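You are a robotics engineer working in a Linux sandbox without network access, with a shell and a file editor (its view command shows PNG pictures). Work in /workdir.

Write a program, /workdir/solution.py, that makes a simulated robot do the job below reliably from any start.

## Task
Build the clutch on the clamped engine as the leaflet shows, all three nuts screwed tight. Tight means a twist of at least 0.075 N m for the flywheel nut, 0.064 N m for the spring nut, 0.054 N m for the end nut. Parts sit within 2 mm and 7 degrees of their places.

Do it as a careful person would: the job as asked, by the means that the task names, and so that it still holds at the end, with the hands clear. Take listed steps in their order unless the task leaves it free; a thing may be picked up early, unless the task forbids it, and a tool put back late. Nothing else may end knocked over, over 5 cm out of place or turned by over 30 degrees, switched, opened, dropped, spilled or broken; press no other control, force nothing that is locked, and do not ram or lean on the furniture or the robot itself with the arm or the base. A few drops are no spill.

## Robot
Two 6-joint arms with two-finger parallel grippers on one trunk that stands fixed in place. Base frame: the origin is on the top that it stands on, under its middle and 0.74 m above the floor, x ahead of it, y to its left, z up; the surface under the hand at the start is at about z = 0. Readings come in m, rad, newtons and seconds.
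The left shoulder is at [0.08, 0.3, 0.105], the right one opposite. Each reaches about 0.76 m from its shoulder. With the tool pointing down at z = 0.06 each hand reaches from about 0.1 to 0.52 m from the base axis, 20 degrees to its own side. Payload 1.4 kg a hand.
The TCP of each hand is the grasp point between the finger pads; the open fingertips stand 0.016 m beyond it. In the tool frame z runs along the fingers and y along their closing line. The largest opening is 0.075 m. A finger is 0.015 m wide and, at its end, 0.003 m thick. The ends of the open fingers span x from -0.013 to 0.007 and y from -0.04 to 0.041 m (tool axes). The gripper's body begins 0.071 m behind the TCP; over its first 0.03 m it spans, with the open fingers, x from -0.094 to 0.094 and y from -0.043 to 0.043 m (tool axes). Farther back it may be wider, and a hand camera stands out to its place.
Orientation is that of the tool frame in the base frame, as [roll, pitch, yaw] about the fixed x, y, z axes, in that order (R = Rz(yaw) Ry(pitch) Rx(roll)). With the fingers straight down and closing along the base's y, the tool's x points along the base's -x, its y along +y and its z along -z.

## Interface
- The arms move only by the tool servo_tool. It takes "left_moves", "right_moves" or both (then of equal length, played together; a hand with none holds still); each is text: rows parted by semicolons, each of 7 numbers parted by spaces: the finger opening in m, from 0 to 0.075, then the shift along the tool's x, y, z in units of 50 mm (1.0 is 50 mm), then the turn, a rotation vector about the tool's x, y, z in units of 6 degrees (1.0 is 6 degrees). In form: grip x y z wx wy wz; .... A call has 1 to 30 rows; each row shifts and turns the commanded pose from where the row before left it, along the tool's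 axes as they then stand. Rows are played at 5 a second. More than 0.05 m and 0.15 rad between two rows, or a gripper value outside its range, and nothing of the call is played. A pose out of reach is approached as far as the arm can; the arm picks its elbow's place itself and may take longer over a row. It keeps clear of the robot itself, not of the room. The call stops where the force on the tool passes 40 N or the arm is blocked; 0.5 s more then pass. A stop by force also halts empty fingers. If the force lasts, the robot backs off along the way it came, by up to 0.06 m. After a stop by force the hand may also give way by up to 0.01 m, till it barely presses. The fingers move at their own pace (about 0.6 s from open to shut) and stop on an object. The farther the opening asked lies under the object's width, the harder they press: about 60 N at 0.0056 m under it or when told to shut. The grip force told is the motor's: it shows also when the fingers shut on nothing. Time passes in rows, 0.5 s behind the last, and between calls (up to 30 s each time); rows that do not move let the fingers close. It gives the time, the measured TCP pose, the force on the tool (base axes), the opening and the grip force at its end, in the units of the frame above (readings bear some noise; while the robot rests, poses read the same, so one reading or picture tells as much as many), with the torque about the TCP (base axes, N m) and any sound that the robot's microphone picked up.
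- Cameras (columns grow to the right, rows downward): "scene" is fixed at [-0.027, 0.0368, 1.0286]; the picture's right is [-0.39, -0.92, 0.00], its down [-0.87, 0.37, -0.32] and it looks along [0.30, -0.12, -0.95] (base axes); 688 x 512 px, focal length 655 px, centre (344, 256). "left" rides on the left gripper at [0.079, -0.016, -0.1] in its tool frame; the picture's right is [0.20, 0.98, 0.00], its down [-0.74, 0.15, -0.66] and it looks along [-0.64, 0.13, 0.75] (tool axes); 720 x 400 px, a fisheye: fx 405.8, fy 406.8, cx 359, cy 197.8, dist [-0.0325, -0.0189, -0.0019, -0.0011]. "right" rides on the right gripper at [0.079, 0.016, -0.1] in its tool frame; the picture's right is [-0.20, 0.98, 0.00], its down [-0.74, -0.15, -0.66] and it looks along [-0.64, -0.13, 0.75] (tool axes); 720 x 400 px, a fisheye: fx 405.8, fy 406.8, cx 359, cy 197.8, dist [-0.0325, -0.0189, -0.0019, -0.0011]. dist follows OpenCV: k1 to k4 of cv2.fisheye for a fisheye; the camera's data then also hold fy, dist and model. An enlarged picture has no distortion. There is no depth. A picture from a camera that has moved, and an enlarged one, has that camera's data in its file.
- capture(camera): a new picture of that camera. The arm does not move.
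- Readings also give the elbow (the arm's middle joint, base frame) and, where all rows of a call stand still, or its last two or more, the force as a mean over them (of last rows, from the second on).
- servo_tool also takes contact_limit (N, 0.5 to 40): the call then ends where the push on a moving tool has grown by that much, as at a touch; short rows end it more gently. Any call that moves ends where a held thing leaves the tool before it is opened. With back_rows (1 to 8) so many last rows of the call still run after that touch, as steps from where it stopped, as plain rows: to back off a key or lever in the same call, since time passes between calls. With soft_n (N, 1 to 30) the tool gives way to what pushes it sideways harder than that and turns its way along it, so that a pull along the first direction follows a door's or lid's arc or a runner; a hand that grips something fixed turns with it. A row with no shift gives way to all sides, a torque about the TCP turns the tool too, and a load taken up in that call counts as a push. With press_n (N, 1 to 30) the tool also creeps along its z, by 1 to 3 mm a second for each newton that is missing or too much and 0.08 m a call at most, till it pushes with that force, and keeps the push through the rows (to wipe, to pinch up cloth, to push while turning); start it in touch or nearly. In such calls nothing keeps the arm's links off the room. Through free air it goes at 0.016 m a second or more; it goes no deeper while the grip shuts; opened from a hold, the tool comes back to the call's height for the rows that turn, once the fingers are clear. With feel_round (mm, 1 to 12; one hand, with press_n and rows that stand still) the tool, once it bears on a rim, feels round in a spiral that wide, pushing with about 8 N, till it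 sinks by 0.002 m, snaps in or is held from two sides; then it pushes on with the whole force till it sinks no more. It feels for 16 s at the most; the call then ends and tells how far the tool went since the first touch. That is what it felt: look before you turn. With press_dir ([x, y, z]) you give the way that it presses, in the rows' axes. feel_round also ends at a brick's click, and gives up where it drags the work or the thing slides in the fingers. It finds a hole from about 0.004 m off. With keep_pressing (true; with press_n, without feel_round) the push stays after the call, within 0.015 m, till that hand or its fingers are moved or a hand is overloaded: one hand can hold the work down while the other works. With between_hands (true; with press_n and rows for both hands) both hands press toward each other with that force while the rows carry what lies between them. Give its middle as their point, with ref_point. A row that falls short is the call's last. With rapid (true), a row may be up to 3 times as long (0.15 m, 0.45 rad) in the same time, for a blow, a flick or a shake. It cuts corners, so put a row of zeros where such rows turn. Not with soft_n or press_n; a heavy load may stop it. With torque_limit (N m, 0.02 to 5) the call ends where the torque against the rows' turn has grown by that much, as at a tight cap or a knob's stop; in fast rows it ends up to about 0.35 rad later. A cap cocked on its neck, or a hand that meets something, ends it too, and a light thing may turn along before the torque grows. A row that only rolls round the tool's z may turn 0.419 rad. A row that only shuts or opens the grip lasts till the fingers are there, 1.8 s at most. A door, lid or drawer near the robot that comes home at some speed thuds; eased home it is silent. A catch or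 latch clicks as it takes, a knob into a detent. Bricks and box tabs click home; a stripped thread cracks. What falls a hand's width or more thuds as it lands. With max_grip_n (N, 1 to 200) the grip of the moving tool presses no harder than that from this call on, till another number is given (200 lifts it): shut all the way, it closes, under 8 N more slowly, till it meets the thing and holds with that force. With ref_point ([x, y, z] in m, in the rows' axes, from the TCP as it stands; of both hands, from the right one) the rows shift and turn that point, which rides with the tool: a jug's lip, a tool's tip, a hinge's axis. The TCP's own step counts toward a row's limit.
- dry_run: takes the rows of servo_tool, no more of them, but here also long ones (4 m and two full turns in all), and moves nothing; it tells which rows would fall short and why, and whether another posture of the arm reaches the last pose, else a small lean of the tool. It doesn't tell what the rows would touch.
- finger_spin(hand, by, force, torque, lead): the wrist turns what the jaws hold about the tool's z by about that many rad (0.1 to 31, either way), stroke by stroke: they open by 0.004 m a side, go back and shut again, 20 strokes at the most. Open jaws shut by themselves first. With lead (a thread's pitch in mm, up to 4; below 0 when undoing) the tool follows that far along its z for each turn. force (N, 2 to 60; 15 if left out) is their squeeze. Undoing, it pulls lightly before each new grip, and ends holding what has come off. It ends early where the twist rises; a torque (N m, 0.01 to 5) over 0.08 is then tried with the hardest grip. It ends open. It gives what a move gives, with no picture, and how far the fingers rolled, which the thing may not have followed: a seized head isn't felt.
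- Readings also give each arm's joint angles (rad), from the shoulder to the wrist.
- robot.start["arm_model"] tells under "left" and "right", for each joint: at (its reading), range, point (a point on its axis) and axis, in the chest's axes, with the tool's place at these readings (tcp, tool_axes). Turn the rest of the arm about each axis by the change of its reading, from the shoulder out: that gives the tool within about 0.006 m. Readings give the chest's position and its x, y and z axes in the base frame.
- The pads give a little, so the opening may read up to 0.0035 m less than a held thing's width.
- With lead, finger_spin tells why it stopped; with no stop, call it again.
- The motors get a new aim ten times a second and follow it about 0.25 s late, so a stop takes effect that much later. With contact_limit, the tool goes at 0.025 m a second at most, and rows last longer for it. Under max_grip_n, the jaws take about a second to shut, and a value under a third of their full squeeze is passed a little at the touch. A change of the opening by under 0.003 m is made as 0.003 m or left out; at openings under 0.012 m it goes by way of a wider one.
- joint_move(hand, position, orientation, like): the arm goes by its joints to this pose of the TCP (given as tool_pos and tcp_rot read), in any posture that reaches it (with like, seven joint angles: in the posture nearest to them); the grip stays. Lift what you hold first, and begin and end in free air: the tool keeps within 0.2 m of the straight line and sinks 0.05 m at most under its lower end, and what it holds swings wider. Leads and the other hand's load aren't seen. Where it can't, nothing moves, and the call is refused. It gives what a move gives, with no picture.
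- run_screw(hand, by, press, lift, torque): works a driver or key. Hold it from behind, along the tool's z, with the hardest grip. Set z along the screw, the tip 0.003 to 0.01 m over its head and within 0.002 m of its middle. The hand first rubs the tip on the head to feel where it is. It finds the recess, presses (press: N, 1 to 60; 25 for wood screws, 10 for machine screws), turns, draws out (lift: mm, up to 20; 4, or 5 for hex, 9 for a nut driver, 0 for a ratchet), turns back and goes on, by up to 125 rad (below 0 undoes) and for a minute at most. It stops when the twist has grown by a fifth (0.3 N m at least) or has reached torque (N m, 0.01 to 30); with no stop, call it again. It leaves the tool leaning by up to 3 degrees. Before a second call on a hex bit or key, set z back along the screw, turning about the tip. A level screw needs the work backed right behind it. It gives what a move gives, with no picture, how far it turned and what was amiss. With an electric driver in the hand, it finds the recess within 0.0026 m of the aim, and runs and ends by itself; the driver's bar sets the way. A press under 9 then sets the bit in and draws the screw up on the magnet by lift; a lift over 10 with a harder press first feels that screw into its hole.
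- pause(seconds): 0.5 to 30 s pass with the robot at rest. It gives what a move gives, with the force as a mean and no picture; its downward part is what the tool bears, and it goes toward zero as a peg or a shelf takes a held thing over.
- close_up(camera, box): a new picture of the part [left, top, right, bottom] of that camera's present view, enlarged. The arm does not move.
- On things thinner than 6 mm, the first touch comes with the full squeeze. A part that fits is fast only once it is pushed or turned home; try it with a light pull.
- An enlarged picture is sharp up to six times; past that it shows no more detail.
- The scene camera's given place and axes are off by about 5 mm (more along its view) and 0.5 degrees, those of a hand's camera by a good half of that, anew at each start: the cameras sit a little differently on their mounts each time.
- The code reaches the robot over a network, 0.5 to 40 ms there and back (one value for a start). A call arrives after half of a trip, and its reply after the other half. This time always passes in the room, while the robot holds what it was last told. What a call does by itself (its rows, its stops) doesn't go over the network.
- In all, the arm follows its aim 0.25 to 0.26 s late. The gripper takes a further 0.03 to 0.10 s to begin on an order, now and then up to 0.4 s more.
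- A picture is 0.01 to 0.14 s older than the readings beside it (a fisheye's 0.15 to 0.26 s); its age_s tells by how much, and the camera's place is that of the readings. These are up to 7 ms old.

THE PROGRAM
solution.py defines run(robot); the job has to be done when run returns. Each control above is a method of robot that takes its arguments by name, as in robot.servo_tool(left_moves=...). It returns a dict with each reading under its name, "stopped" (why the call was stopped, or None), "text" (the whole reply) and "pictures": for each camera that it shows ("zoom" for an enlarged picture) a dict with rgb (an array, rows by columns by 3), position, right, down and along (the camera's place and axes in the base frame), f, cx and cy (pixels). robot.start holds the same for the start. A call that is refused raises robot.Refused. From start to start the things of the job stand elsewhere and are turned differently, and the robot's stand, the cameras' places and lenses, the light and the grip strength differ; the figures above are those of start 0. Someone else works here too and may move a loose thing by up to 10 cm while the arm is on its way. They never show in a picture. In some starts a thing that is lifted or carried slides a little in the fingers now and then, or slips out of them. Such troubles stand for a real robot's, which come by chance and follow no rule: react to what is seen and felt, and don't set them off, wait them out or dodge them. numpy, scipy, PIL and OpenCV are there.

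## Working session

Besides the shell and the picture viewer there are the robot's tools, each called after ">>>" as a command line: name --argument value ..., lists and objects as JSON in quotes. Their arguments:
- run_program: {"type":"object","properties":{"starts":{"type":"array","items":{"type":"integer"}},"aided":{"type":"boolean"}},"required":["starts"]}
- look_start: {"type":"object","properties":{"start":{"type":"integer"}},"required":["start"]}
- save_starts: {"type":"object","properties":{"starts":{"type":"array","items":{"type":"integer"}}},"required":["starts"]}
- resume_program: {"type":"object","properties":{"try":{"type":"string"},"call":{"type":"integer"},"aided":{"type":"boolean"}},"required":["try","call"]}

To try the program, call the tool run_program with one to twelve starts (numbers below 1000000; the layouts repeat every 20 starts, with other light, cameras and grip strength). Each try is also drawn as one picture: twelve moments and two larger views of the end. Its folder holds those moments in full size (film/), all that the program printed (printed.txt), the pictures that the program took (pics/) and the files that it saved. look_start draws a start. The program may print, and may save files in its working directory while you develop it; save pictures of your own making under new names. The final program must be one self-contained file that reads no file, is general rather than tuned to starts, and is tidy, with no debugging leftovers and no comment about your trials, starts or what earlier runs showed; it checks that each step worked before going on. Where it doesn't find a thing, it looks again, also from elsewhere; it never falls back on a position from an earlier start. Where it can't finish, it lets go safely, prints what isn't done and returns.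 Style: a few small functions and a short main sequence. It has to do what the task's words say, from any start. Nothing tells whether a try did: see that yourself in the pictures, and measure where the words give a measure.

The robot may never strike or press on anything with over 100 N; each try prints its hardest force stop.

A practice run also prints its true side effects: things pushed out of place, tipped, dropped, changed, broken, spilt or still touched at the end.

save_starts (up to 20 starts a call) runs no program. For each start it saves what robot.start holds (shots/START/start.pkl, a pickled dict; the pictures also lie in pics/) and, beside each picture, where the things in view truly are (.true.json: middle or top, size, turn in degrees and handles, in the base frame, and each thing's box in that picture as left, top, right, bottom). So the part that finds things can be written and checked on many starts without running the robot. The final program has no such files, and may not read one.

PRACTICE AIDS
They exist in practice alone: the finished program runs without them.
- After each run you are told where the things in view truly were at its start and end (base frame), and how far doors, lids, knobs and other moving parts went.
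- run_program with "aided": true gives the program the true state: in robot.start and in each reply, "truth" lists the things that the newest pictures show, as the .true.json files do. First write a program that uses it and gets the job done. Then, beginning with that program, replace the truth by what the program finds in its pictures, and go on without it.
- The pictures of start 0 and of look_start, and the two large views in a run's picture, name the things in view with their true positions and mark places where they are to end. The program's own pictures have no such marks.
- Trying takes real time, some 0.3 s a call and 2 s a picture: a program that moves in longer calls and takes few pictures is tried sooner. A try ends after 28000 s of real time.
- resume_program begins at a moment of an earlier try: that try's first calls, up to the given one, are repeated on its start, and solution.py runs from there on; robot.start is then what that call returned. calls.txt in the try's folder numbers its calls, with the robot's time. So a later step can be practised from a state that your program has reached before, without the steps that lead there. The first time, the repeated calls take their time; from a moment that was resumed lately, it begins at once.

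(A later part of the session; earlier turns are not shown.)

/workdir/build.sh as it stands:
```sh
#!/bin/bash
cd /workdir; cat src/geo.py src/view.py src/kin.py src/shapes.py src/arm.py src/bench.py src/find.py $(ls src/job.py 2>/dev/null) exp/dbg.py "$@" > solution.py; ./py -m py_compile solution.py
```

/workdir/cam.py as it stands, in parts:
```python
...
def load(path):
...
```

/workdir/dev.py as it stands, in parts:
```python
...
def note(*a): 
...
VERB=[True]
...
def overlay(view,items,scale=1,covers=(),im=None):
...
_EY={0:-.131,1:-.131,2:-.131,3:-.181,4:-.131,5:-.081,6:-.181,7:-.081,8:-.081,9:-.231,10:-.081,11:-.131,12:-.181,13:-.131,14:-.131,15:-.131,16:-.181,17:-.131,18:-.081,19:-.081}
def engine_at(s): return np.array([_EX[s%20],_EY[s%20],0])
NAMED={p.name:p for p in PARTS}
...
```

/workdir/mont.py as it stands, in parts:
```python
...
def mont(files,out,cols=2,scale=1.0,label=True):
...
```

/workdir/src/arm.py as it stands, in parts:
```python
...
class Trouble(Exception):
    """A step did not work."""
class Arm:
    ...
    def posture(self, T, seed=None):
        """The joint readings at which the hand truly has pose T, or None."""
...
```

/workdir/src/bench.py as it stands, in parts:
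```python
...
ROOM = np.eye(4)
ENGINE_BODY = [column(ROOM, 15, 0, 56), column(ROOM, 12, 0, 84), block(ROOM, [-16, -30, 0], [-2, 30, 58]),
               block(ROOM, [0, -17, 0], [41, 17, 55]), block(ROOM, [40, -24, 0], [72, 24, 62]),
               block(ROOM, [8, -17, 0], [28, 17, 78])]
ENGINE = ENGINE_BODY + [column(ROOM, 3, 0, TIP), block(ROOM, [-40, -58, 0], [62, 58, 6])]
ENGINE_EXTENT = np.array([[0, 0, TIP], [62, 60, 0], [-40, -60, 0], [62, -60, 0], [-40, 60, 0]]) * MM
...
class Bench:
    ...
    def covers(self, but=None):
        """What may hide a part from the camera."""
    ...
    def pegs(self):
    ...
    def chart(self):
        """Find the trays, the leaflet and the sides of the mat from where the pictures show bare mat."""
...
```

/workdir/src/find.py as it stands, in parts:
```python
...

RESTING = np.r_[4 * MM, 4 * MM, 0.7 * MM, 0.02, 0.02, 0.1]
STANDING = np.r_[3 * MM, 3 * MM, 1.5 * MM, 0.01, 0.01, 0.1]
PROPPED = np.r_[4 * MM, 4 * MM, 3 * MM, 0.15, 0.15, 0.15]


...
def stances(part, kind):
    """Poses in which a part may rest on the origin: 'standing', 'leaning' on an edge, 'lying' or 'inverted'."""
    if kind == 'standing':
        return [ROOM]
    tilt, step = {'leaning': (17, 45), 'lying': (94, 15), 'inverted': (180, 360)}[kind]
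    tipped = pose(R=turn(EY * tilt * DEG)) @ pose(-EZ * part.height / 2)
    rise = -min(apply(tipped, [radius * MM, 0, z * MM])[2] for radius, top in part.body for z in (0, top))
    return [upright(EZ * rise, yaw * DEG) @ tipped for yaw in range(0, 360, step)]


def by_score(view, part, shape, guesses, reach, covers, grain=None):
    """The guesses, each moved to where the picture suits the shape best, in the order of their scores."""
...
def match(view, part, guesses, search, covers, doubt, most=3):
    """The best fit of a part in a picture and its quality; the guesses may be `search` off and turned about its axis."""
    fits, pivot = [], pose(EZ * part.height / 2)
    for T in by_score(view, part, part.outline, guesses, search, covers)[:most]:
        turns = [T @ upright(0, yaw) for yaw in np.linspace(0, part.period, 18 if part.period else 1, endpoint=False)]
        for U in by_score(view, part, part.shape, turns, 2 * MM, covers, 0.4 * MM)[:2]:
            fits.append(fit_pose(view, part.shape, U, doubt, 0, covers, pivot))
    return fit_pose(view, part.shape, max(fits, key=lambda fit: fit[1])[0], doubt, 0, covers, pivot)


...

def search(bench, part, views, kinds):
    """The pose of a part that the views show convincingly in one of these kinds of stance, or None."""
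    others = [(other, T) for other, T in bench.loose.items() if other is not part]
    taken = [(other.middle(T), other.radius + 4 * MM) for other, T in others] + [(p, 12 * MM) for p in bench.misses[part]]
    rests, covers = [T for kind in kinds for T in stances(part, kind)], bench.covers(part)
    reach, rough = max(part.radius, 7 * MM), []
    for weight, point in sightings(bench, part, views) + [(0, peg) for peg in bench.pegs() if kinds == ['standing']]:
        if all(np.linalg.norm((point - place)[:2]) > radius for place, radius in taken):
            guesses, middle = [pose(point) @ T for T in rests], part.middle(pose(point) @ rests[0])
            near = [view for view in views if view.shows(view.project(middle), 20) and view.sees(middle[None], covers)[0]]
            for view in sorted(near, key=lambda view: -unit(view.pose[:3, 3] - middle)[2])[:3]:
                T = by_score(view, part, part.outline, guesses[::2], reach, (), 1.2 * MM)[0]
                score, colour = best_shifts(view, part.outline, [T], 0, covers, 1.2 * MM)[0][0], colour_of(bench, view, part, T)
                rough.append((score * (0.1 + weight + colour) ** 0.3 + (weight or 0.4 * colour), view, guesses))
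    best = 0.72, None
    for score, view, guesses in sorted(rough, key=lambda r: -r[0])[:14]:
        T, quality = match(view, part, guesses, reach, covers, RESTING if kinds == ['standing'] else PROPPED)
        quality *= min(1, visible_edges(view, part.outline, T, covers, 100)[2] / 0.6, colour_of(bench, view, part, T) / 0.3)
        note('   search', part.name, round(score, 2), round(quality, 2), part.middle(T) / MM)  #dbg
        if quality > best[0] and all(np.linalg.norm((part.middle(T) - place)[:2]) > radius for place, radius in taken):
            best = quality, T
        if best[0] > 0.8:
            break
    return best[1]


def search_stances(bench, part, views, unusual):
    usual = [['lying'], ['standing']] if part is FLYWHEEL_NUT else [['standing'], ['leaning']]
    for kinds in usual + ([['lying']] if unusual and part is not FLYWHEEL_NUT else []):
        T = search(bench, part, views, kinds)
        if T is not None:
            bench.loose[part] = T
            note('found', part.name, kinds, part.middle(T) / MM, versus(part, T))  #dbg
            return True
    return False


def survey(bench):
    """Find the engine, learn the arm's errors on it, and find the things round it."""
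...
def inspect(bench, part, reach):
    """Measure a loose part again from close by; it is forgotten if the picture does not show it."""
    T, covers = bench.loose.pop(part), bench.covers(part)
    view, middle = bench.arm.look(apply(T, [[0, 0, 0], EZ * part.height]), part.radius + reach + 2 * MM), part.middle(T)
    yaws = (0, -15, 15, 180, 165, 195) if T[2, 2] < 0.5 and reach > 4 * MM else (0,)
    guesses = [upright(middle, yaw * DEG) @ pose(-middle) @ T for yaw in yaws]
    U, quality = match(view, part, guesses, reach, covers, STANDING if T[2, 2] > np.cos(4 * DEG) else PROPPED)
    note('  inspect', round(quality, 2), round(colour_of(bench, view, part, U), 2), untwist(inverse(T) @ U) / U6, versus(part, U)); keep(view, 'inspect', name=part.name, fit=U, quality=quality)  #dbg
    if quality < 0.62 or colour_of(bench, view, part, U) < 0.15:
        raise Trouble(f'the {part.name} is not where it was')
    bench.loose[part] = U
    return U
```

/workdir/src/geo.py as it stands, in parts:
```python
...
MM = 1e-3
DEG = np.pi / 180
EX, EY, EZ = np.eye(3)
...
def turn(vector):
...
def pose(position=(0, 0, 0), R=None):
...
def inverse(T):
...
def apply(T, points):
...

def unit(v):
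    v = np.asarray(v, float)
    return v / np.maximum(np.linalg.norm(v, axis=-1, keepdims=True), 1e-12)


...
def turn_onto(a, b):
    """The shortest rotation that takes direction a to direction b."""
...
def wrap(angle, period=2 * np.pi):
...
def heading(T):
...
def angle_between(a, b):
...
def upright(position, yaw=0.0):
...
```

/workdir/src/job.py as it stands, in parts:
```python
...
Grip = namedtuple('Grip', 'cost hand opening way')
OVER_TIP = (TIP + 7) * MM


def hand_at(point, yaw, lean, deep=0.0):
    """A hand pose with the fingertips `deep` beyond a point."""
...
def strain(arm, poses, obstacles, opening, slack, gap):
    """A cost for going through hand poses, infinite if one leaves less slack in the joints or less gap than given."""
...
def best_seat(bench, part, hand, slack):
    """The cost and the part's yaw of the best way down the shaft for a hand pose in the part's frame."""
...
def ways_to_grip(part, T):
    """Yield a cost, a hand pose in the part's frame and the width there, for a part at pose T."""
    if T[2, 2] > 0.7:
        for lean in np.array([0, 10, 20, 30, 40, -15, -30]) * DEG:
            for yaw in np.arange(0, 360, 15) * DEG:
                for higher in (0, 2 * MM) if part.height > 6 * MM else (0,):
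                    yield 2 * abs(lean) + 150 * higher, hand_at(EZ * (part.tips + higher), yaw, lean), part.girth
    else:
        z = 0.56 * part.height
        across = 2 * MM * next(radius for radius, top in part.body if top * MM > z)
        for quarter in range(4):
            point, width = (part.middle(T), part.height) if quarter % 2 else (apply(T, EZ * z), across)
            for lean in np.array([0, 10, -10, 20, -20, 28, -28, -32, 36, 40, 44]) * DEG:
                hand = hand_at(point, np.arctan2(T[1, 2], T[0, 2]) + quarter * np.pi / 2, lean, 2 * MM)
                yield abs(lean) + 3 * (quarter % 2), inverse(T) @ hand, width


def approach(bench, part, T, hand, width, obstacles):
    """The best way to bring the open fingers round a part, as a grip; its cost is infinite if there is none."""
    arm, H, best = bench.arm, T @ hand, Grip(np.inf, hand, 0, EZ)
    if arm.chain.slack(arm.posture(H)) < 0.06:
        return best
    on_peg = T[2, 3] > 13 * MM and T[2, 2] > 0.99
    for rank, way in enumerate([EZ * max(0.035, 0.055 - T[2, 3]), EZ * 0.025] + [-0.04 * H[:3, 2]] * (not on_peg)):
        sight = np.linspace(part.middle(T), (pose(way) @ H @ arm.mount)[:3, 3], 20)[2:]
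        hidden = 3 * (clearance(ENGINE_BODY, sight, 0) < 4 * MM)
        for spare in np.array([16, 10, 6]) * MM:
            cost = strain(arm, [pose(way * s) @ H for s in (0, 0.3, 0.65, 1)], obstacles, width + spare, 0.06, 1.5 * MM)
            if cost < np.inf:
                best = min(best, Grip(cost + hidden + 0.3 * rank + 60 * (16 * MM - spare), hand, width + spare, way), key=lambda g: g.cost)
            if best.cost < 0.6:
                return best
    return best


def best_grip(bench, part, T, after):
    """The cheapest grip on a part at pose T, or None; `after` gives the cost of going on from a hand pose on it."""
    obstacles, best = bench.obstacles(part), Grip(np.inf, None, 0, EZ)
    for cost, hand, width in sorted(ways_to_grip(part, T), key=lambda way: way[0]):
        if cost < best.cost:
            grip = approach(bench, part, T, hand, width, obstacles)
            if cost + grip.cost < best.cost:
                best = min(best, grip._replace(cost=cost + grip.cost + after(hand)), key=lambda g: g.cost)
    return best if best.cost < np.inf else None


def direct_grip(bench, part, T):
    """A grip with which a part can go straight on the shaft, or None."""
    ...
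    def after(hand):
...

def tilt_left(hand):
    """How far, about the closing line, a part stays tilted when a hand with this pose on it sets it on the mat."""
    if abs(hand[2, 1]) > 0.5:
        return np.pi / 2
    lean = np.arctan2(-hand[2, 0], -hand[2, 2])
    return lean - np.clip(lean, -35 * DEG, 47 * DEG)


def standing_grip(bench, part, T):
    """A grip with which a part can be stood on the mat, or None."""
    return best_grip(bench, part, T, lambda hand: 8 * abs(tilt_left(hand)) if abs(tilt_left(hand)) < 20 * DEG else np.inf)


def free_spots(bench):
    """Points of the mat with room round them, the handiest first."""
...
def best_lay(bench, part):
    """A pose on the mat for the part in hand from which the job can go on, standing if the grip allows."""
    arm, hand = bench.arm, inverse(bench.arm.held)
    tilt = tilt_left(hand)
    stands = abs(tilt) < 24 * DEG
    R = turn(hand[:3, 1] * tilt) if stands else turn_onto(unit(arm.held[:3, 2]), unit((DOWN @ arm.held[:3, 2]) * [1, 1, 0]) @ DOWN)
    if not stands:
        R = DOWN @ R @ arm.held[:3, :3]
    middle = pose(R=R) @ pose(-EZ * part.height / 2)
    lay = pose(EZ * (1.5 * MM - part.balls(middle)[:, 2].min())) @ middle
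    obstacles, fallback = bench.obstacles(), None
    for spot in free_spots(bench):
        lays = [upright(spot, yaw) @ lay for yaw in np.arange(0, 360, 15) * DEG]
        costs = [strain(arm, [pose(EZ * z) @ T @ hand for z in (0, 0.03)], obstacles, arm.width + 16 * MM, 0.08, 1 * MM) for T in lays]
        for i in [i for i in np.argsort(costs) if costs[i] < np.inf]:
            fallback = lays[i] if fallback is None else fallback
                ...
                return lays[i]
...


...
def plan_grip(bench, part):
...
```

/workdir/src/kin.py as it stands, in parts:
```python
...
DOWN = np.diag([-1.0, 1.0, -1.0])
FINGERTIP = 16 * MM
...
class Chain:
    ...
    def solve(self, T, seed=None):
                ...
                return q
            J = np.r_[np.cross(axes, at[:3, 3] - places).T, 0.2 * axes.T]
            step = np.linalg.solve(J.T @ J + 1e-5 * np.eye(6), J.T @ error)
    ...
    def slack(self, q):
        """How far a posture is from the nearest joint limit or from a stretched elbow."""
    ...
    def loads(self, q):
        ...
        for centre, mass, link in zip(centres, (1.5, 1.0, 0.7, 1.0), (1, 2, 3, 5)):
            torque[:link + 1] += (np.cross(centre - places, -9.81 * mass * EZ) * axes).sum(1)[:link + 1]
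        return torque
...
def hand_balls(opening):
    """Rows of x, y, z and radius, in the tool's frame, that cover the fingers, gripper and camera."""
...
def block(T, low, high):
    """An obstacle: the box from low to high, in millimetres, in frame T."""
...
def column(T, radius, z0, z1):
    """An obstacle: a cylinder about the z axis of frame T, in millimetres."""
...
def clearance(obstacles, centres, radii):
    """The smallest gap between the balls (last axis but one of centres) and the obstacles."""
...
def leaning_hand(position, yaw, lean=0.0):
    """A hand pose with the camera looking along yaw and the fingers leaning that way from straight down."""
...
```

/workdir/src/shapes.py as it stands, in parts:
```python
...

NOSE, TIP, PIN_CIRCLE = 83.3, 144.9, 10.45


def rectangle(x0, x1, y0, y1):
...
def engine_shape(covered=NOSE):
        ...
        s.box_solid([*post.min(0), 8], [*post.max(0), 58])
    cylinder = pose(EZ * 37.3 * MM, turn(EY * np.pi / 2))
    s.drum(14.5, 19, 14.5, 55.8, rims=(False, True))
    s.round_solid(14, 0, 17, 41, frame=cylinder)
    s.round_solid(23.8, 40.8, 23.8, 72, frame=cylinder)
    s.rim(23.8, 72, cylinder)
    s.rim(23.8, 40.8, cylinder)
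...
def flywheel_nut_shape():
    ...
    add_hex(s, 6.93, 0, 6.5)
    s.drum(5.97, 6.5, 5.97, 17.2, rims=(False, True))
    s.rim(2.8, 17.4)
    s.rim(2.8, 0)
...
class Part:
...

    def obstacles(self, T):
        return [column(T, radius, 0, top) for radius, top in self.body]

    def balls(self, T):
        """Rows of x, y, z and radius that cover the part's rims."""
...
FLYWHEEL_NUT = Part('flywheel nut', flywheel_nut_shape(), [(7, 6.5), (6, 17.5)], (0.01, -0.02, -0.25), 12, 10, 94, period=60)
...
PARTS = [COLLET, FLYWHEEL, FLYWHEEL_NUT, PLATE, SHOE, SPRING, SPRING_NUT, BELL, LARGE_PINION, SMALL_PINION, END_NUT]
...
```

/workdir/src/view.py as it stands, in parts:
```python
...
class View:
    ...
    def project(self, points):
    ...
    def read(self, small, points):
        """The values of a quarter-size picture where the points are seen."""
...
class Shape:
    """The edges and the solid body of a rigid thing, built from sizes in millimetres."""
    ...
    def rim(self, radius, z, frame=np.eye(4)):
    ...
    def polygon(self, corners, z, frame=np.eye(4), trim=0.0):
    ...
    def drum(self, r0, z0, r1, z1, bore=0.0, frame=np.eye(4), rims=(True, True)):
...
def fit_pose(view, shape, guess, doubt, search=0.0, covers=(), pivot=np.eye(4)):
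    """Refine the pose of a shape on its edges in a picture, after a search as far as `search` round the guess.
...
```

View /workdir/v/b.png

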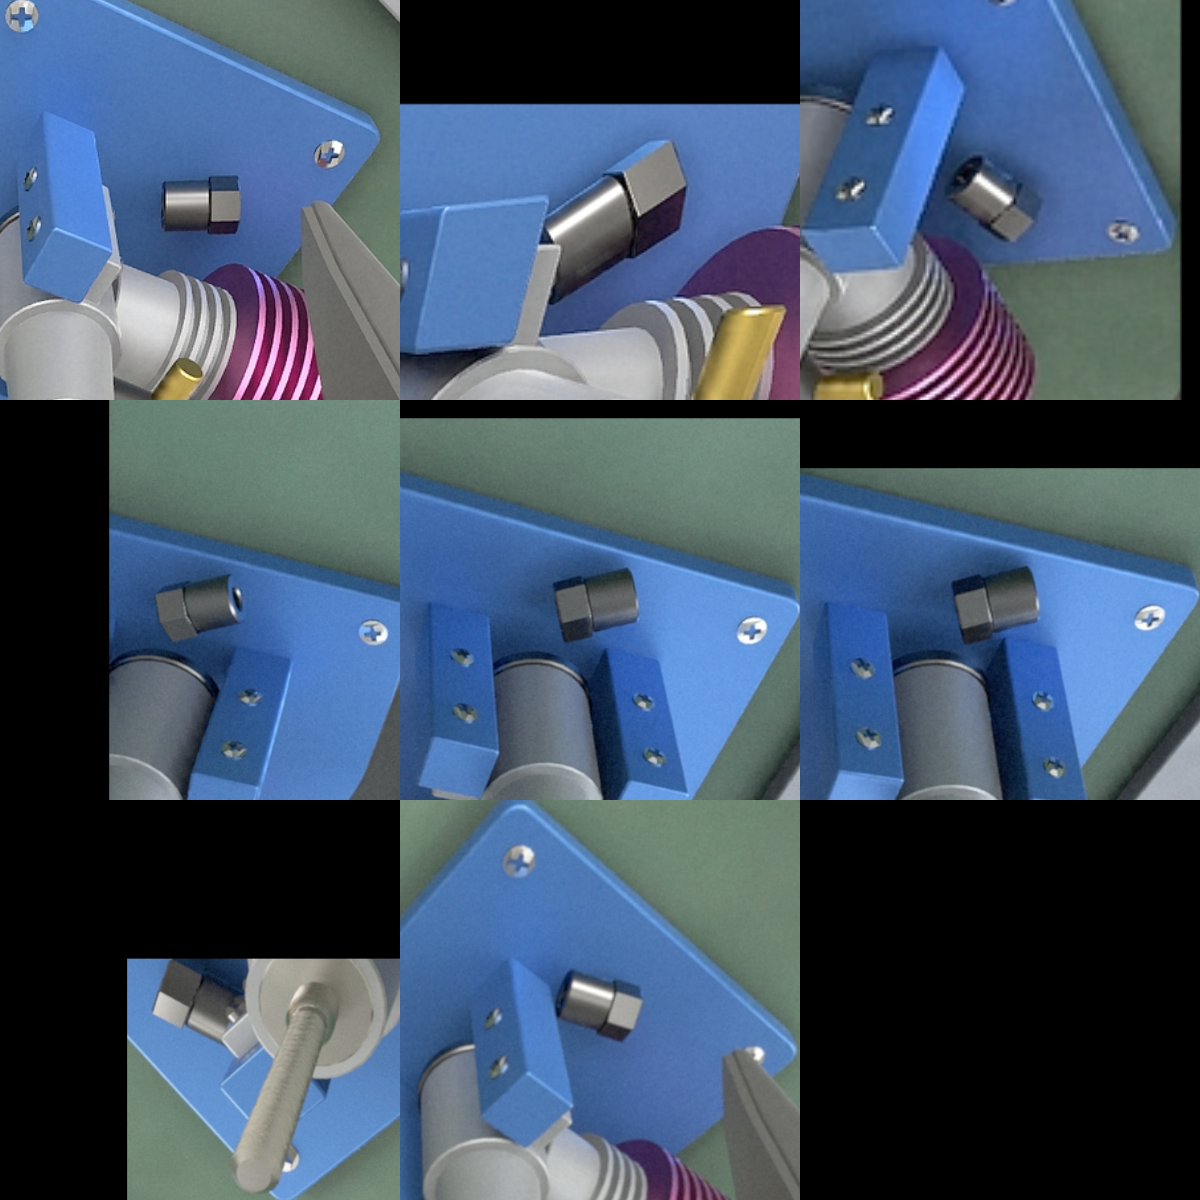

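```bash
cd /workdir; ./py - <<'E'
import re
def sub(f,a,b,n=1):
    s=open(f).read(); assert s.count(a)>=1,(f,a); open(f,'w').write(s.replace(a,b) if n==0 else s.replace(a,b,n))
sub('src/shapes.py',"""    s.drum(5.97, 6.5, 5.97, 17.2, rims=(False, True))
    s.rim(2.8, 17.4)""","""    s.drum(5.97, 6.5, 5.97, 17.0, rims=(False, True))
    s.rim(2.8, 17.5)""")
sub('src/find.py',"""RESTING = np.r_[4 * MM, 4 * MM, 0.7 * MM, 0.02, 0.02, 0.1]
STANDING = np.r_[3 * MM, 3 * MM, 1.5 * MM, 0.01, 0.01, 0.1]
PROPPED = np.r_[4 * MM, 4 * MM, 3 * MM, 0.15, 0.15, 0.15]
""","""# standard errors of a guessed pose: shifts and turns in axes with z along the part's and x toward its upper side
DOUBTS = {'standing': np.r_[4 * MM, 4 * MM, 0.7 * MM, 0.015, 0.015, 0.1], 'leaning': np.r_[4 * MM, 4 * MM, 3 * MM, 0.15, 0.15, 0.15],
          'lying': np.r_[0.7 * MM, 4 * MM, 4 * MM, 0.15, 0.015, 0.15], 'inverted': np.r_[4 * MM, 4 * MM, 3 * MM, 0.15, 0.15, 0.15]}


def stance(T):
    return ['standing', 'leaning', 'lying', 'inverted'][np.searchsorted([4, 50, 130], angle_between(T[:3, 2], EZ) / DEG)]
""")
sub('src/find.py',"""    tilt, step = {'leaning': (17, 45), 'lying': (94, 15), 'inverted': (180, 360)}[kind]
    tipped = pose(R=turn(EY * tilt * DEG)) @ pose(-EZ * part.height / 2)
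    rise = -min(apply(tipped, [radius * MM, 0, z * MM])[2] for radius, top in part.body for z in (0, top))
    return [upright(EZ * rise, yaw * DEG) @ tipped for yaw in range(0, 360, step)]
""","""    (r0, z0), (r1, z1) = (part.body * 2)[:2]
    slant = np.arctan2(r0 - r1, z1 - z0) * (part.height / 2 > z0 * MM)
    tilt, step = {'leaning': (17 * DEG, 45), 'lying': (np.pi / 2 + slant, 15), 'inverted': (np.pi, 360)}[kind]
    return [part.resting(turn(EZ * yaw * DEG) @ turn(EY * tilt)) for yaw in range(0, 360, step)]
""")
sub('src/shapes.py',"""    def obstacles(self, T):
""","""    def resting(self, R):
        \"\"\"The pose with orientation R in which the part touches the plane z = 0, with its middle over the origin.\"\"\"
        low = min(z * R[2, 2] - radius * np.hypot(*R[2, :2]) for radius, top in self.body for z in (0, top)) * MM
        return pose([*(-R[:2, 2] * self.height / 2), -low], R)

    def obstacles(self, T):
""")
sub('src/find.py',"""    fits, pivot = [], pose(EZ * part.height / 2)
    for T in""","""    def fit(T):
        return fit_pose(view, part.shape, T, doubt, 0, covers, upright(EZ * part.height / 2, np.arctan2(T[2, 1], T[2, 0])))

    fits = []
    for T in""")
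sub('src/find.py',"""        for U in by_score(view, part, part.shape, turns, 2 * MM, covers, 0.4 * MM)[:2]:
            fits.append(fit_pose(view, part.shape, U, doubt, 0, covers, pivot))
    return fit_pose(view, part.shape, max(fits, key=lambda fit: fit[1])[0], doubt, 0, covers, pivot)
""","""        fits += [fit(U) for U in by_score(view, part, part.shape, turns, 2 * MM, covers, 0.4 * MM)[:2]]
    return fit(max(fits, key=lambda found: found[1])[0])
""")
sub('src/find.py',"def search(bench, part, views, kinds):\n    \"\"\"The pose of a part that the views show convincingly in one of these kinds of stance, or None.\"\"\"","def search(bench, part, views, kind):\n    \"\"\"The pose of a part that the views show convincingly in this kind of stance, or None.\"\"\"")
sub('src/find.py',"[T for kind in kinds for T in stances(part, kind)], bench.covers(part)","stances(part, kind), bench.covers(part)")
sub('src/find.py',"for peg in bench.pegs() if kinds == ['standing']]","for peg in bench.pegs() if kind == 'standing']")
sub('src/find.py',"RESTING if kinds == ['standing'] else PROPPED)","DOUBTS[kind])")
sub('src/find.py',"""    usual = [['lying'], ['standing']] if part is FLYWHEEL_NUT else [['standing'], ['leaning']]
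    for kinds in usual + ([['lying']] if unusual and part is not FLYWHEEL_NUT else []):
        T = search(bench, part, views, kinds)""","""    kinds = ['lying', 'standing', 'leaning', 'inverted'] if part is FLYWHEEL_NUT else ['standing', 'leaning', 'lying', 'inverted']
    for kind in kinds[:4 if unusual else 2]:
        T = search(bench, part, views, kind)""")
sub('src/find.py',"note('found', part.name, kinds,","note('found', part.name, kind,")
sub('src/find.py',"covers, STANDING if T[2, 2] > np.cos(4 * DEG) else PROPPED)","covers, np.maximum(DOUBTS[stance(T)], [1.5 * MM] * 3 + [0] * 3))")
sub('src/find.py',"if quality < 0.62 or","if quality < 0.5 or")
sub('src/job.py',"""        z = 0.56 * part.height
        across = 2 * MM * next(radius for radius, top in part.body if top * MM > z)
        for quarter in range(4):
            point, width = (part.middle(T), part.height) if quarter % 2 else (apply(T, EZ * z), across)
            for lean in np.array([0, 10, -10, 20, -20, 28, -28, -32, 36, 40, 44]) * DEG:
                hand = hand_at(point, np.arctan2(T[1, 2], T[0, 2]) + quarter * np.pi / 2, lean, 2 * MM)
                yield abs(lean) + 3 * (quarter % 2), inverse(T) @ hand, width
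""","""        along = np.arctan2(T[1, 2], T[0, 2])
        for lean in np.array([0, 10, -10, 20, -20, 28, -28, -33, 36, 40, 44]) * DEG:
            for yaw in (along, along + np.pi):
                yield 3 + abs(lean), inverse(T) @ hand_at(part.middle(T), yaw + np.pi / 2, lean, 2 * MM), part.height
                for share in (0.56, 0.75, 0.35):
                    for aside in np.array([0, 12, -12, 22, -22, 30, -30]) * DEG:
                        hand = hand_at(apply(T, EZ * share * part.height), yaw, lean, (2.5 - 2 * abs(aside)) * MM)
                        yield abs(lean) + 4 * abs(aside) + 6 * abs(share - 0.56), upright(0, aside) @ inverse(T) @ hand, 2 * part.radius
""")
sub('src/job.py',"""def tilt_left(hand):
    \"\"\"How far, about the closing line, a part stays tilted when a hand with this pose on it sets it on the mat.\"\"\"
    if abs(hand[2, 1]) > 0.5:
        return np.pi / 2
    lean = np.arctan2(-hand[2, 0], -hand[2, 2])
    return lean - np.clip(lean, -35 * DEG, 47 * DEG)
""","""def upright_lean(hand):
    \"\"\"The lean with which a hand with this pose on a part holds the part upright.\"\"\"
    return np.pi / 2 if abs(hand[2, 1]) > 0.5 else np.arctan2(-hand[2, 0], -hand[2, 2])


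def tilt_left(hand):
    \"\"\"How far a part stays tilted when a hand with this pose on it leans as far as it can.\"\"\"
    return abs(upright_lean(hand) - np.clip(upright_lean(hand), *LEANS))
""")
sub('src/job.py',"OVER_TIP = (TIP + 7) * MM\n","OVER_TIP = (TIP + 7) * MM\nLEANS = -35 * DEG, 47 * DEG\n")
sub('src/job.py',"lambda hand: 8 * abs(tilt_left(hand)) if abs(tilt_left(hand)) < 20 * DEG else np.inf)","lambda hand: 8 * tilt_left(hand) if tilt_left(hand) < 20 * DEG else np.inf)")
sub('src/job.py',"""    tilt = tilt_left(hand)
    stands = abs(tilt) < 24 * DEG
    R = turn(hand[:3, 1] * tilt) if stands else turn_onto(unit(arm.held[:3, 2]), unit((DOWN @ arm.held[:3, 2]) * [1, 1, 0]) @ DOWN)
    if not stands:
        R = DOWN @ R @ arm.held[:3, :3]
    middle = pose(R=R) @ pose(-EZ * part.height / 2)
    lay = pose(EZ * (1.5 * MM - part.balls(middle)[:, 2].min())) @ middle
""","""    stands = tilt_left(hand) < 24 * DEG
    lean = np.clip(upright_lean(hand) if stands else wrap(upright_lean(hand) - np.pi / 2, np.pi), *LEANS)
    lay = part.resting((leaning_hand(0, 0, lean) @ arm.held)[:3, :3])
""")
E
cat > /tmp/p.py <<'E'
from dev import *
VERB[0]=False
for run in sys.argv[1:]:
    f=f'/tmp/loose_{run}.pkl'
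    b,C,T=survey(run); b.arm.part=None; b.chart()
    if os.path.exists(f): b.loose={NAMED[k]:v for k,v in pickle.load(open(f,'rb')).items()}
    else:
        for p in sorted(PARTS, key=lambda part: -np.linalg.norm(part.colour[:2]) - part.radius * 10): search_stances(b,p,b.views,False)
        pickle.dump({p.name:v for p,v in b.loose.items()},open(f,'wb'))
    print(run,len(b.loose)); p=FLYWHEEL_NUT; print('  err',(p.middle(b.loose[p])-C[p])*1000,np.arccos(b.loose[p][2,2])/DEG)
    for q in PARTS[:2]: b.loose.pop(q); b.built[q]=upright(EZ*q.seat,0.7)
    VERB[0]=True; t=time.time()
    try:
        for k in range(3):
            g=plan_grip(b,p); P=b.loose.pop(p); ok=best_seat(b,p,g.hand,0.03)[0]<np.inf and not tilt_left(g.hand)
            print('     aside',np.arcsin((P@g.hand)[2,1])/DEG,'at',apply(g.hand,EZ*FINGERTIP)/MM)
            if ok: break
            b.arm.part,b.arm.held,b.arm.width=p,inverse(g.hand),p.girth; L=best_lay(b,p); print('   lay',p.middle(L)*1000,np.arccos(L[2,2])/DEG,'hand lean',angle_between((L@g.hand)[:3,2],-EZ)/DEG,tilt_left(g.hand)/DEG); b.arm.part=None
            b.loose[p]=upright([*L[:2,3],0],heading(L)) if L[2,2]>0.7 else L
    except Trouble as e: print('TROUBLE',e)
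    print('      t',round(time.time()-t,1))
    VERB[0]=False
E
rm -f /tmp/loose_*; sed -i 's/return np.array(\[_EX\[s%20\],_EY\[s%20\],0\])/return np.array([_EX[s%20]-.0005,_EY[s%20]+.001,0])/' dev.py; (./py /tmp/p.py 024_start3 024_start8 024_start9 024_start12 > /tmp/o1 2>&1 & ./py /tmp/p.py 024_start15 024_start16 024_start19 > /tmp/o2 2>&1; wait); cat /tmp/o1 /tmp/o2
```

```text
024_start3 11
  err [-1.48  2.07 -0.98] 93.67546595349116
flywheel nut grip 3.81 lean 28 open 0.03 [0.   0.   0.03]
     aside -7.596298516011186e-15 at [ 1.02 -1.04  6.95]
   lay [-160.    168.     10.53] 18.675465953491155 hand lean 47.0 18.67546595349115
flywheel nut grip 0.65 lean 10 open 0.028 [0.   0.   0.06]
     aside 0.0 at [ 0.81 -0.81 10.2 ]
      t 15.8
024_start8 11
  err [ 1.82  1.23 -0.78] 95.36399825677402
flywheel nut grip 3.53 lean 44 open 0.03 [0.   0.   0.05]
     aside -1.77715208088884e-15 at [ 0.68 -0.2   6.68]
   lay [-188.     70.     10.37] 16.36399825677401 hand lean 34.99999999999997 16.363998256774025
flywheel nut grip 0.71 lean 20 open 0.028 [0.   0.   0.06]
     aside 0.0 at [-0.49 -1.82 10.68]
      t 16.8
024_start9 11
  err [-0.57  0.1   0.98] 93.46008326123514
TROUBLE there is no way to grip the flywheel nut
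      t 20.6
024_start12 11
  err [ 0.88  0.17 -0.96] 93.06880279046307
flywheel nut grip 4.08 lean 30 open 0.02 [0.   0.   0.04]
     aside -21.966807476981472 at [ 0.41 -0.99 10.71]
   lay [-146.  168.    7.] 89.99999999999999 hand lean 16.931197209536894 26.068802790463078
flywheel nut grip 3.64 lean 28 open 0.03 [0.   0.   0.03]
     aside 4.71080472468269e-15 at [ 0.48 -1.17  6.86]
   lay [-146.    168.     10.26] 15.000000000000266 hand lean 47.00000000000005 14.999999999999982
flywheel nut grip 0.67 lean 10 open 0.028 [0.   0.   0.06]
     aside 0.0 at [ 0.3  -1.11 10.2 ]
      t 79.0
024_start15 11
  err [-1.09  0.93 -0.02] 97.18050532361389
flywheel nut grip 1.98 lean 12 open 0.024 [0.   0.   0.04]
     aside -11.904503667889546 at [ 1.44 -1.48 10.06]
   lay [-174.  112.    7.] 89.99999999999999 hand lean 7.1805053236139065 62.18050532361389
flywheel nut grip 2.52 lean 44 open 0.03 [0.   0.   0.05]
     aside 4.743215959137182e-15 at [ 0.28 -0.29  6.62]
   lay [-174.    112.      9.92] 11.000000000000027 hand lean 35.0 10.99999999999999
flywheel nut grip 0.72 lean 20 open 0.028 [0.   0.   0.06]
     aside 0.0 at [-1.33 -1.33 10.68]
      t 21.3
024_start16 11
  err [-1.19  1.54 -0.69] 92.8332449393497
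flywheel nut grip 0.26 lean 0 open 0.03 [0.   0.   0.05]
     aside 7.61265897230011e-15 at [ 1.79 -1.74  9.92]
   lay [-118.  140.    7.] 90.0 hand lean 2.8332449393497137 57.833244939349704
flywheel nut grip 2.35 lean 44 open 0.03 [0.   0.   0.05]
     aside 1.1866204776641826e-14 at [ 0.29 -0.29  6.62]
   lay [-118.    140.      9.92] 11.000000000000027 hand lean 35.00000000000001 11.000000000000009
flywheel nut grip 0.67 lean 10 open 0.028 [0.   0.   0.06]
     aside 0.0 at [-0.99 -0.57 10.2 ]
      t 20.7
024_start19 11
  err [-1.32 -0.2  -0.36] 94.21328053383222
flywheel nut grip 0.04 lean 0 open 0.03 [0.   0.   0.05]
     aside 2.8921377438957672e-15 at [ 2.36 -0.81  9.98]
   lay [-160.   70.    7.] 90.0 hand lean 4.213280533832218 47.21328053383222
flywheel nut grip 4.51 lean 30 open 0.03 [0.   0.   0.03]
     aside 12.000000000000004 at [ 0.89 -0.11  7.06]
   lay [-160.     70.     10.26] 15.000000000000115 hand lean 47.000000000000036 14.999999999999995
flywheel nut grip 0.71 lean 20 open 0.028 [0.   0.   0.06]
     aside 0.0 at [ 1.33 -1.33 10.68]
      t 69.5
```

```bash
cd /workdir; ./py -m cProfile -s tottime /tmp/p.py 024_start19 2>&1 | head -30 | cut -c1-150; cat > /tmp/a.py <<'E'
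from dev import *
run='024_start9'; VERB[0]=False
b,C,T=survey(run); b.arm.part=None; b.chart(); b.loose={NAMED[k]:v for k,v in pickle.load(open(f'/tmp/loose_{run}.pkl','rb')).items()}
for q in PARTS[:2]: b.loose.pop(q); b.built[q]=upright(EZ*q.seat,0.7)
p=FLYWHEEL_NUT; T=b.loose[p]; O=b.obstacles(p); R=[]
for c,hand,w in ways_to_grip(p,T):
    H=T@hand; B=hand_balls(w+6*MM); g=np.array([clearance([o],apply(H,B[:,:3]),B[:,3]) for o in O])
    R.append((g.min(),g.argmin(),c,H))
for g,i,c,H in sorted(R,key=lambda r:-r[0])[:12]: print(round(g*1000,1),i,round(c,2),H[:3,2],round(heading(H@pose(R=DOWN))/DEG),round(b.arm.chain.slack(b.arm.posture(H)),2))
E
./py /tmp/a.py
```

```text
024_start19 11
  err [-1.32 -0.2  -0.36] 94.21328053383222
flywheel nut grip 0.04 lean 0 open 0.03 [0.   0.   0.05]
     aside 2.8921377438957672e-15 at [ 2.36 -0.81  9.98]
   lay [-160.   70.    7.] 90.0 hand lean 4.213280533832218 47.21328053383222
flywheel nut grip 4.51 lean 30 open 0.03 [0.   0.   0.03]
     aside 12.000000000000004 at [ 0.89 -0.11  7.06]
   lay [-160.     70.     10.26] 15.000000000000115 hand lean 47.000000000000036 14.999999999999995
flywheel nut grip 0.71 lean 20 open 0.028 [0.   0.   0.06]
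     aside 0.0 at [ 1.33 -1.33 10.68]
      t 94.1
         80308437 function calls (80247299 primitive calls) in 98.289 seconds

   Ordered by: internal time

   ncalls  tottime  percall  cumtime  percall filename:lineno(function)
  1702988   15.826    0.000   15.826    0.000 {method 'reduce' of 'numpy.ufunc' objects}
   302311    7.895    0.000    8.791    0.000 kin.py:21(links)
    14171    7.852    0.001   29.073    0.002 kin.py:108(clearance)
   552257    6.373    0.000   22.477    0.000 numeric.py:1556(cross)
  3313609    5.704    0.000    8.957    0.000 numeric.py:1420(normalize_axis_tuple)
   583752    4.249    0.000    4.421    0.000 geo.py:35(apply)
   435774    3.998    0.000    5.655    0.000 _index_tricks_impl.py:344(__getitem__)
  1656798    3.892    0.000   14.594    0.000 numeric.py:1482(moveaxis)
   402094    3.741    0.000    3.741    0.000 {Rodrigues}
    47929    3.350    0.000   25.226    0.001 kin.py:42(solve)
   106025    2.826    0.000   25.144    0.000 kin.py:66(loads)
   696457    2.671    0.000    8.407    0.000 _linalg.py:2623(norm)
   302265    2.178    0.000   10.968    0.000 kin.py:36(joints)
      183    1.761    0.010    1.761    0.010 {filter2D}
-1.5 4 3.98 [-0.35 -0.62 -0.71] -174 -0.66
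-1.7 3 3.84 [-0.23 -0.6  -0.77] -169 -0.69
-1.9 4 4.05 [-0.41 -0.62 -0.67] -177 -0.65
-2.1 3 2.86 [-0.46 -0.62 -0.63] -180 -0.63
-2.2 4 4.12 [-0.46 -0.62 -0.63] -180 -0.63
-2.3 3 3.7 [ 0.52 -0.27 -0.81] 36 0.89
-2.4 3 3.7 [-0.1  -0.57 -0.82] -164 -0.73
-2.4 3 2.79 [-0.41 -0.62 -0.67] -177 -0.65
-2.5 3 3.53 [ 0.38 -0.36 -0.85] 31 0.76
-2.6 4 3.49 [-0.45 -0.54 -0.71] -171 -0.79
-2.6 4 3.42 [-0.39 -0.53 -0.75] -169 -0.8
-2.7 4 3.56 [-0.5  -0.55 -0.67] -174 -0.78
```

```bash
cd /workdir; cat > /tmp/a.py <<'E'
from dev import *
ims=[]
for s,ids in ((9,(1,3)),(15,(1,3))):
    b,C,T=survey(f'024_start{s}')
    for i in ids:
        if i>=len(b.views): continue
        v=b.views[i]; sh=Shape(1.0)
        for x0,x1,y0,y1,z0,z1 in [(-16,2,-30,30,8,58),(8,28,-17,17,55,78)]:
            for z in (z0,z1): sh.polygon(rectangle(x0,x1,y0,y1),z)
        cyl=pose(EZ*37.3*MM,turn(EY*np.pi/2))
        sh.rim(17,25,cyl); sh.rim(17,40,cyl)
        im=overlay(v,[(sh,ROOM)],1.5); c=(v.project([0.015,0,0.04])*1.5).astype(int); im=cv2.warpAffine(im,np.float32([[1,0,350-c[0]],[0,1,350-c[1]]]),(700,700)); ims.append(im)
mont(ims,'v/a.png',2)
E
./py /tmp/a.py
```

```text
(no output)
```

View /workdir/v/a.png

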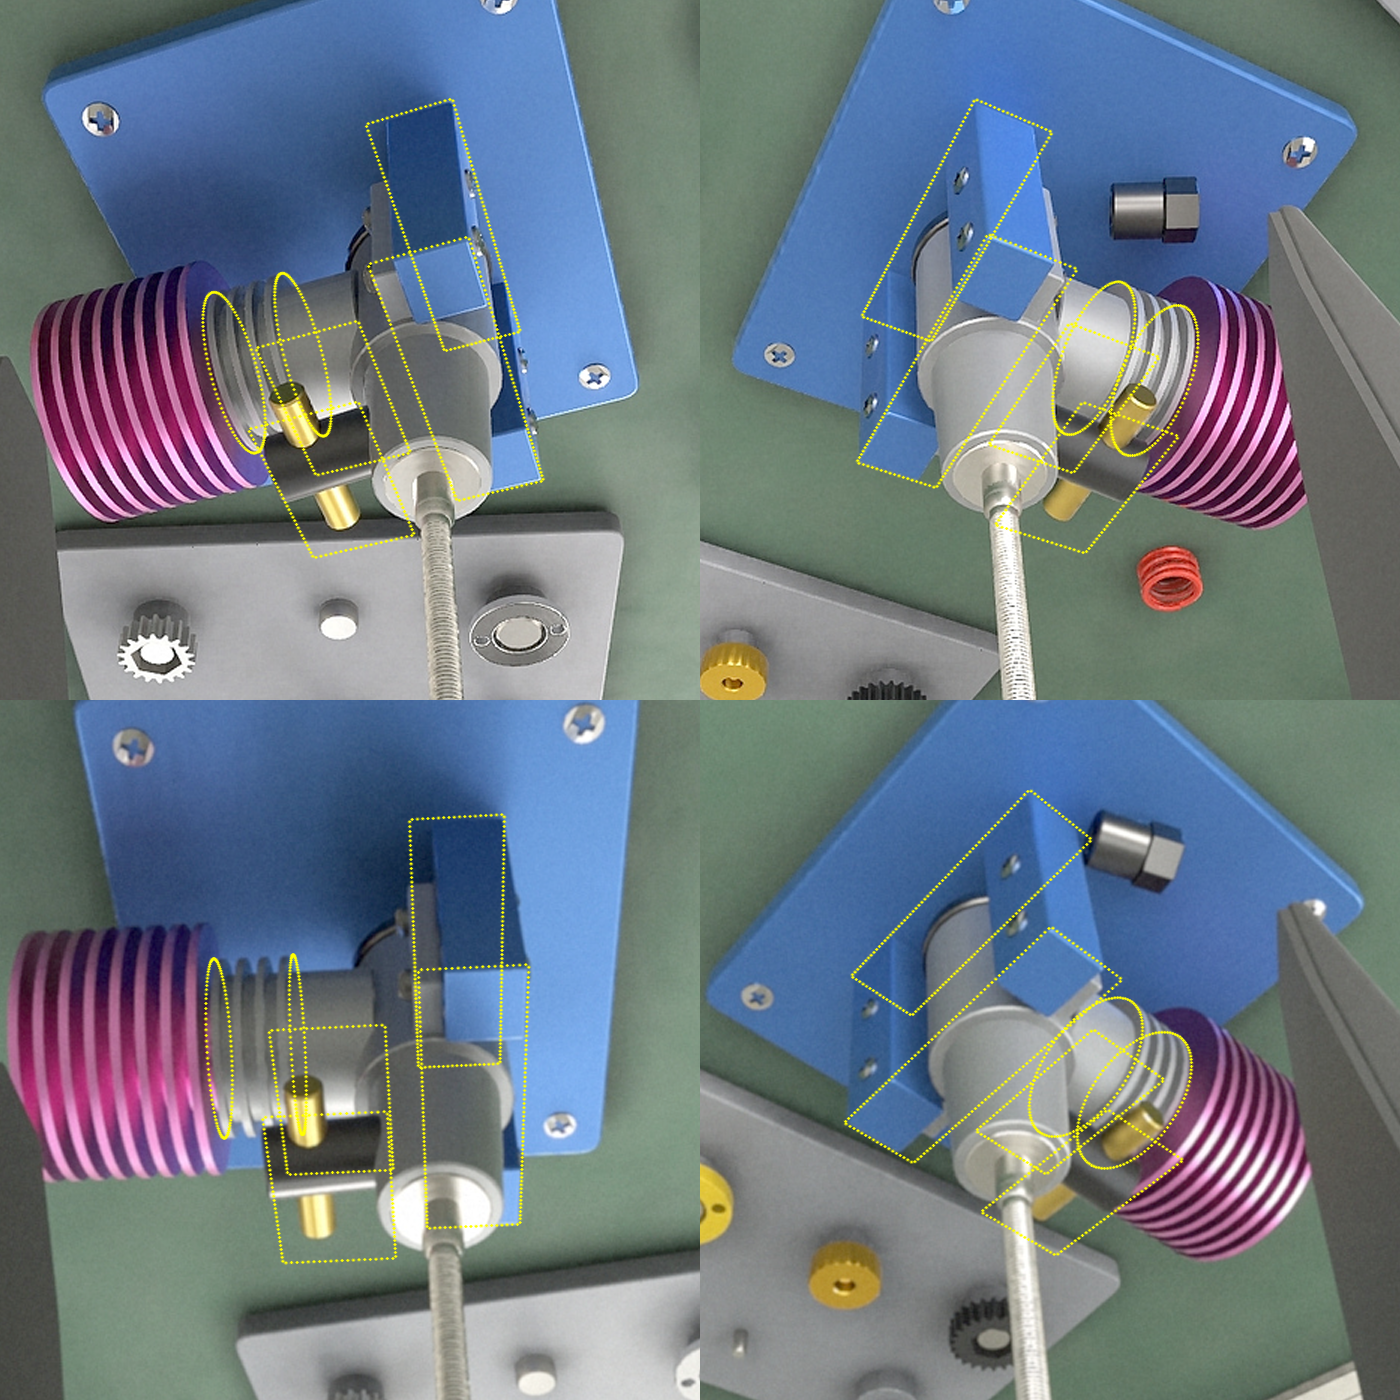

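```bash
cd /workdir; cat > ed.py <<'E'
def sub(f,a,b,n=1):
    f=f if '/' in f else f'src/{f}.py'
    s=open(f).read(); assert s.count(a)>=1,(f,a); assert n==0 or s.count(a)==1,('many',f,a); open(f,'w').write(s.replace(a,b))
def between(f,a,b,new):
    f=f if '/' in f else f'src/{f}.py'
    s=open(f).read(); i=s.index(a); j=s.index(b,i) if b else len(s); open(f,'w').write(s[:i]+new+s[j:])
E
./py - <<'E'
from ed import *
between('bench',"ENGINE_BODY = [","ENGINE = ","""ENGINE_BODY = [column(ROOM, 15, 0, 56), column(ROOM, 12, 0, 84), block(ROOM, [-16, -30, 0], [1, 30, 58]),
               column(CYLINDER, 15.5, 0, 41), column(CYLINDER, 24, 41, 72), block(ROOM, [8, -7, 55], [29, 7, 74]),
               block(ROOM, [18, -17, 62], [25, 17, 70])]
""")
sub('shapes',"NOSE, TIP, PIN_CIRCLE = 83.3, 144.9, 10.45\n","NOSE, TIP, PIN_CIRCLE = 83.3, 144.9, 10.45\nCYLINDER = pose(EZ * 37.3 * MM, turn(EY * np.pi / 2))\n")
sub('shapes',"    cylinder = pose(EZ * 37.3 * MM, turn(EY * np.pi / 2))\n","")
sub('shapes',"frame=cylinder","frame=CYLINDER",0); sub('shapes',", cylinder)",", CYLINDER)",0)
sub('job',"""        if cost < best.cost:
            grip = approach(bench, part, T, hand, width, obstacles)
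            if cost + grip.cost < best.cost:
                best = min(best, grip._replace(cost=cost + grip.cost + after(hand)), key=lambda g: g.cost)
""","""        if cost < best.cost and bench.arm.chain.slack(bench.arm.posture(T @ hand)) > 0.06 and (cost := cost + after(hand)) < best.cost:
            grip = approach(bench, part, T, hand, width, obstacles)
            best = min(best, grip._replace(cost=cost + grip.cost), key=lambda g: g.cost)
""")
sub('job',"""    if arm.chain.slack(arm.posture(H)) < 0.06:
        return best
    on_peg""","""    on_peg""")
between('job',"    obstacles, fallback = bench.obstacles(), None","\n\n# ---","""    obstacles, best = bench.obstacles(), (np.inf, None)
    for spot in free_spots(bench):
        for T in (upright(spot, yaw) @ lay for yaw in np.arange(0, 360, 15) * DEG):
            cost = strain(arm, [pose(EZ * z) @ T @ hand for z in (0, 0.03)], obstacles, arm.width + 16 * MM, 0.08, 1 * MM)
            if cost < best[0]:
                grip = direct_grip(bench, part, upright(spot, heading(T))) if stands else standing_grip(bench, part, T)
                best = min(best, (cost + (grip.cost if grip else 20), T), key=lambda found: found[0])
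        if best[0] < 5:
            break
    if best[1] is None:
        raise Trouble(f'there is no room to set the {part.name} down')
    return best[1]
""")
sub('geo',"def unit(v):","""def cross(a, b):
    return a[..., [1, 2, 0]] * b[..., [2, 0, 1]] - a[..., [2, 0, 1]] * b[..., [1, 2, 0]]


def unit(v):""")
sub('kin',"np.r_[np.cross(axes, at","np.r_[cross(axes, at"); sub('kin',"(np.cross(centre - places","(cross(centre - places")
E
grep -n "carb\|-16, 59" src/shapes.py; (./py /tmp/p.py 024_start3 024_start8 024_start9 024_start12 > /tmp/o1 2>&1 & ./py /tmp/p.py 024_start15 024_start16 024_start19 > /tmp/o2 2>&1; wait); cat /tmp/o1 /tmp/o2 | grep -v 'aside 0.0\|open 0.028'
```

```text
30:    s.box_solid([8, -16, 59], [28, 16, 74])
024_start3 11
  err [-1.48  2.07 -0.98] 93.67546595349116
flywheel nut grip 3.81 lean 28 open 0.03 [0.   0.   0.03]
     aside -7.596298516011186e-15 at [ 1.02 -1.04  6.95]
   lay [-160.    168.     10.53] 18.675465953491155 hand lean 47.0 18.67546595349115
      t 6.3
024_start8 11
  err [ 1.82  1.23 -0.78] 95.36399825677402
flywheel nut grip 3.53 lean 44 open 0.03 [0.   0.   0.05]
     aside -1.77715208088884e-15 at [ 0.68 -0.2   6.68]
   lay [-188.     70.     10.37] 16.36399825677401 hand lean 34.99999999999997 16.363998256774025
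      t 4.1
024_start9 11
  err [-0.57  0.1   0.98] 93.46008326123514
TROUBLE there is no way to grip the flywheel nut
      t 13.9
024_start12 11
  err [ 0.88  0.17 -0.96] 93.06880279046307
flywheel nut grip 4.08 lean 30 open 0.02 [0.   0.   0.04]
     aside -21.966807476981472 at [ 0.41 -0.99 10.71]
   lay [-146.  168.    7.] 89.99999999999999 hand lean 16.931197209536894 26.068802790463078
flywheel nut grip 2.64 lean 44 open 0.03 [0.   0.   0.05]
     aside -1.7701277216413265e-15 at [ 0.16 -0.38  6.62]
   lay [  36.   -294.      9.92] 11.000000000000394 hand lean 35.00000000000007 10.999999999999996
      t 45.2
024_start15 11
  err [-1.09  0.93 -0.02] 97.18050532361389
flywheel nut grip 2.82 lean 12 open 0.03 [0.   0.   0.04]
     aside -11.904503667889546 at [ 1.44 -1.48  6.39]
   lay [-174.  112.    7.] 89.99999999999999 hand lean 7.180505323613906 62.18050532361389
flywheel nut grip 2.27 lean 33 open 0.03 [0.   0.   0.05]
     aside -4.743215959137182e-15 at [ 0.7  -0.72  6.76]
   lay [-174.    112.      9.83] 10.00000000000005 hand lean 47.00000000000001 9.999999999999982
      t 35.7
024_start16 11
  err [-1.19  1.54 -0.69] 92.8332449393497
flywheel nut grip 0.26 lean 0 open 0.03 [0.   0.   0.05]
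     aside 7.61265897230011e-15 at [ 1.79 -1.74  9.92]
   lay [-118.  140.    7.] 90.0 hand lean 2.8332449393497137 57.833244939349704
flywheel nut grip 2.35 lean 44 open 0.03 [0.   0.   0.05]
     aside 1.1866204776641826e-14 at [ 0.29 -0.29  6.62]
   lay [-118.    140.      9.92] 11.000000000000027 hand lean 35.00000000000001 11.000000000000009
      t 12.2
024_start19 11
  err [-1.32 -0.2  -0.36] 94.21328053383222
flywheel nut grip 0.04 lean 0 open 0.03 [0.   0.   0.05]
     aside 2.8921377438957672e-15 at [ 2.36 -0.81  9.98]
   lay [-160.   70.    7.] 90.0 hand lean 4.213280533832219 47.21328053383222
flywheel nut grip 2.26 lean 33 open 0.03 [0.   0.   0.05]
     aside 3.7629609210352993e-16 at [ 0.95 -0.33  6.76]
   lay [-160.     70.      9.83] 10.000000000000123 hand lean 47.00000000000003 10.000000000000002
      t 11.9
```

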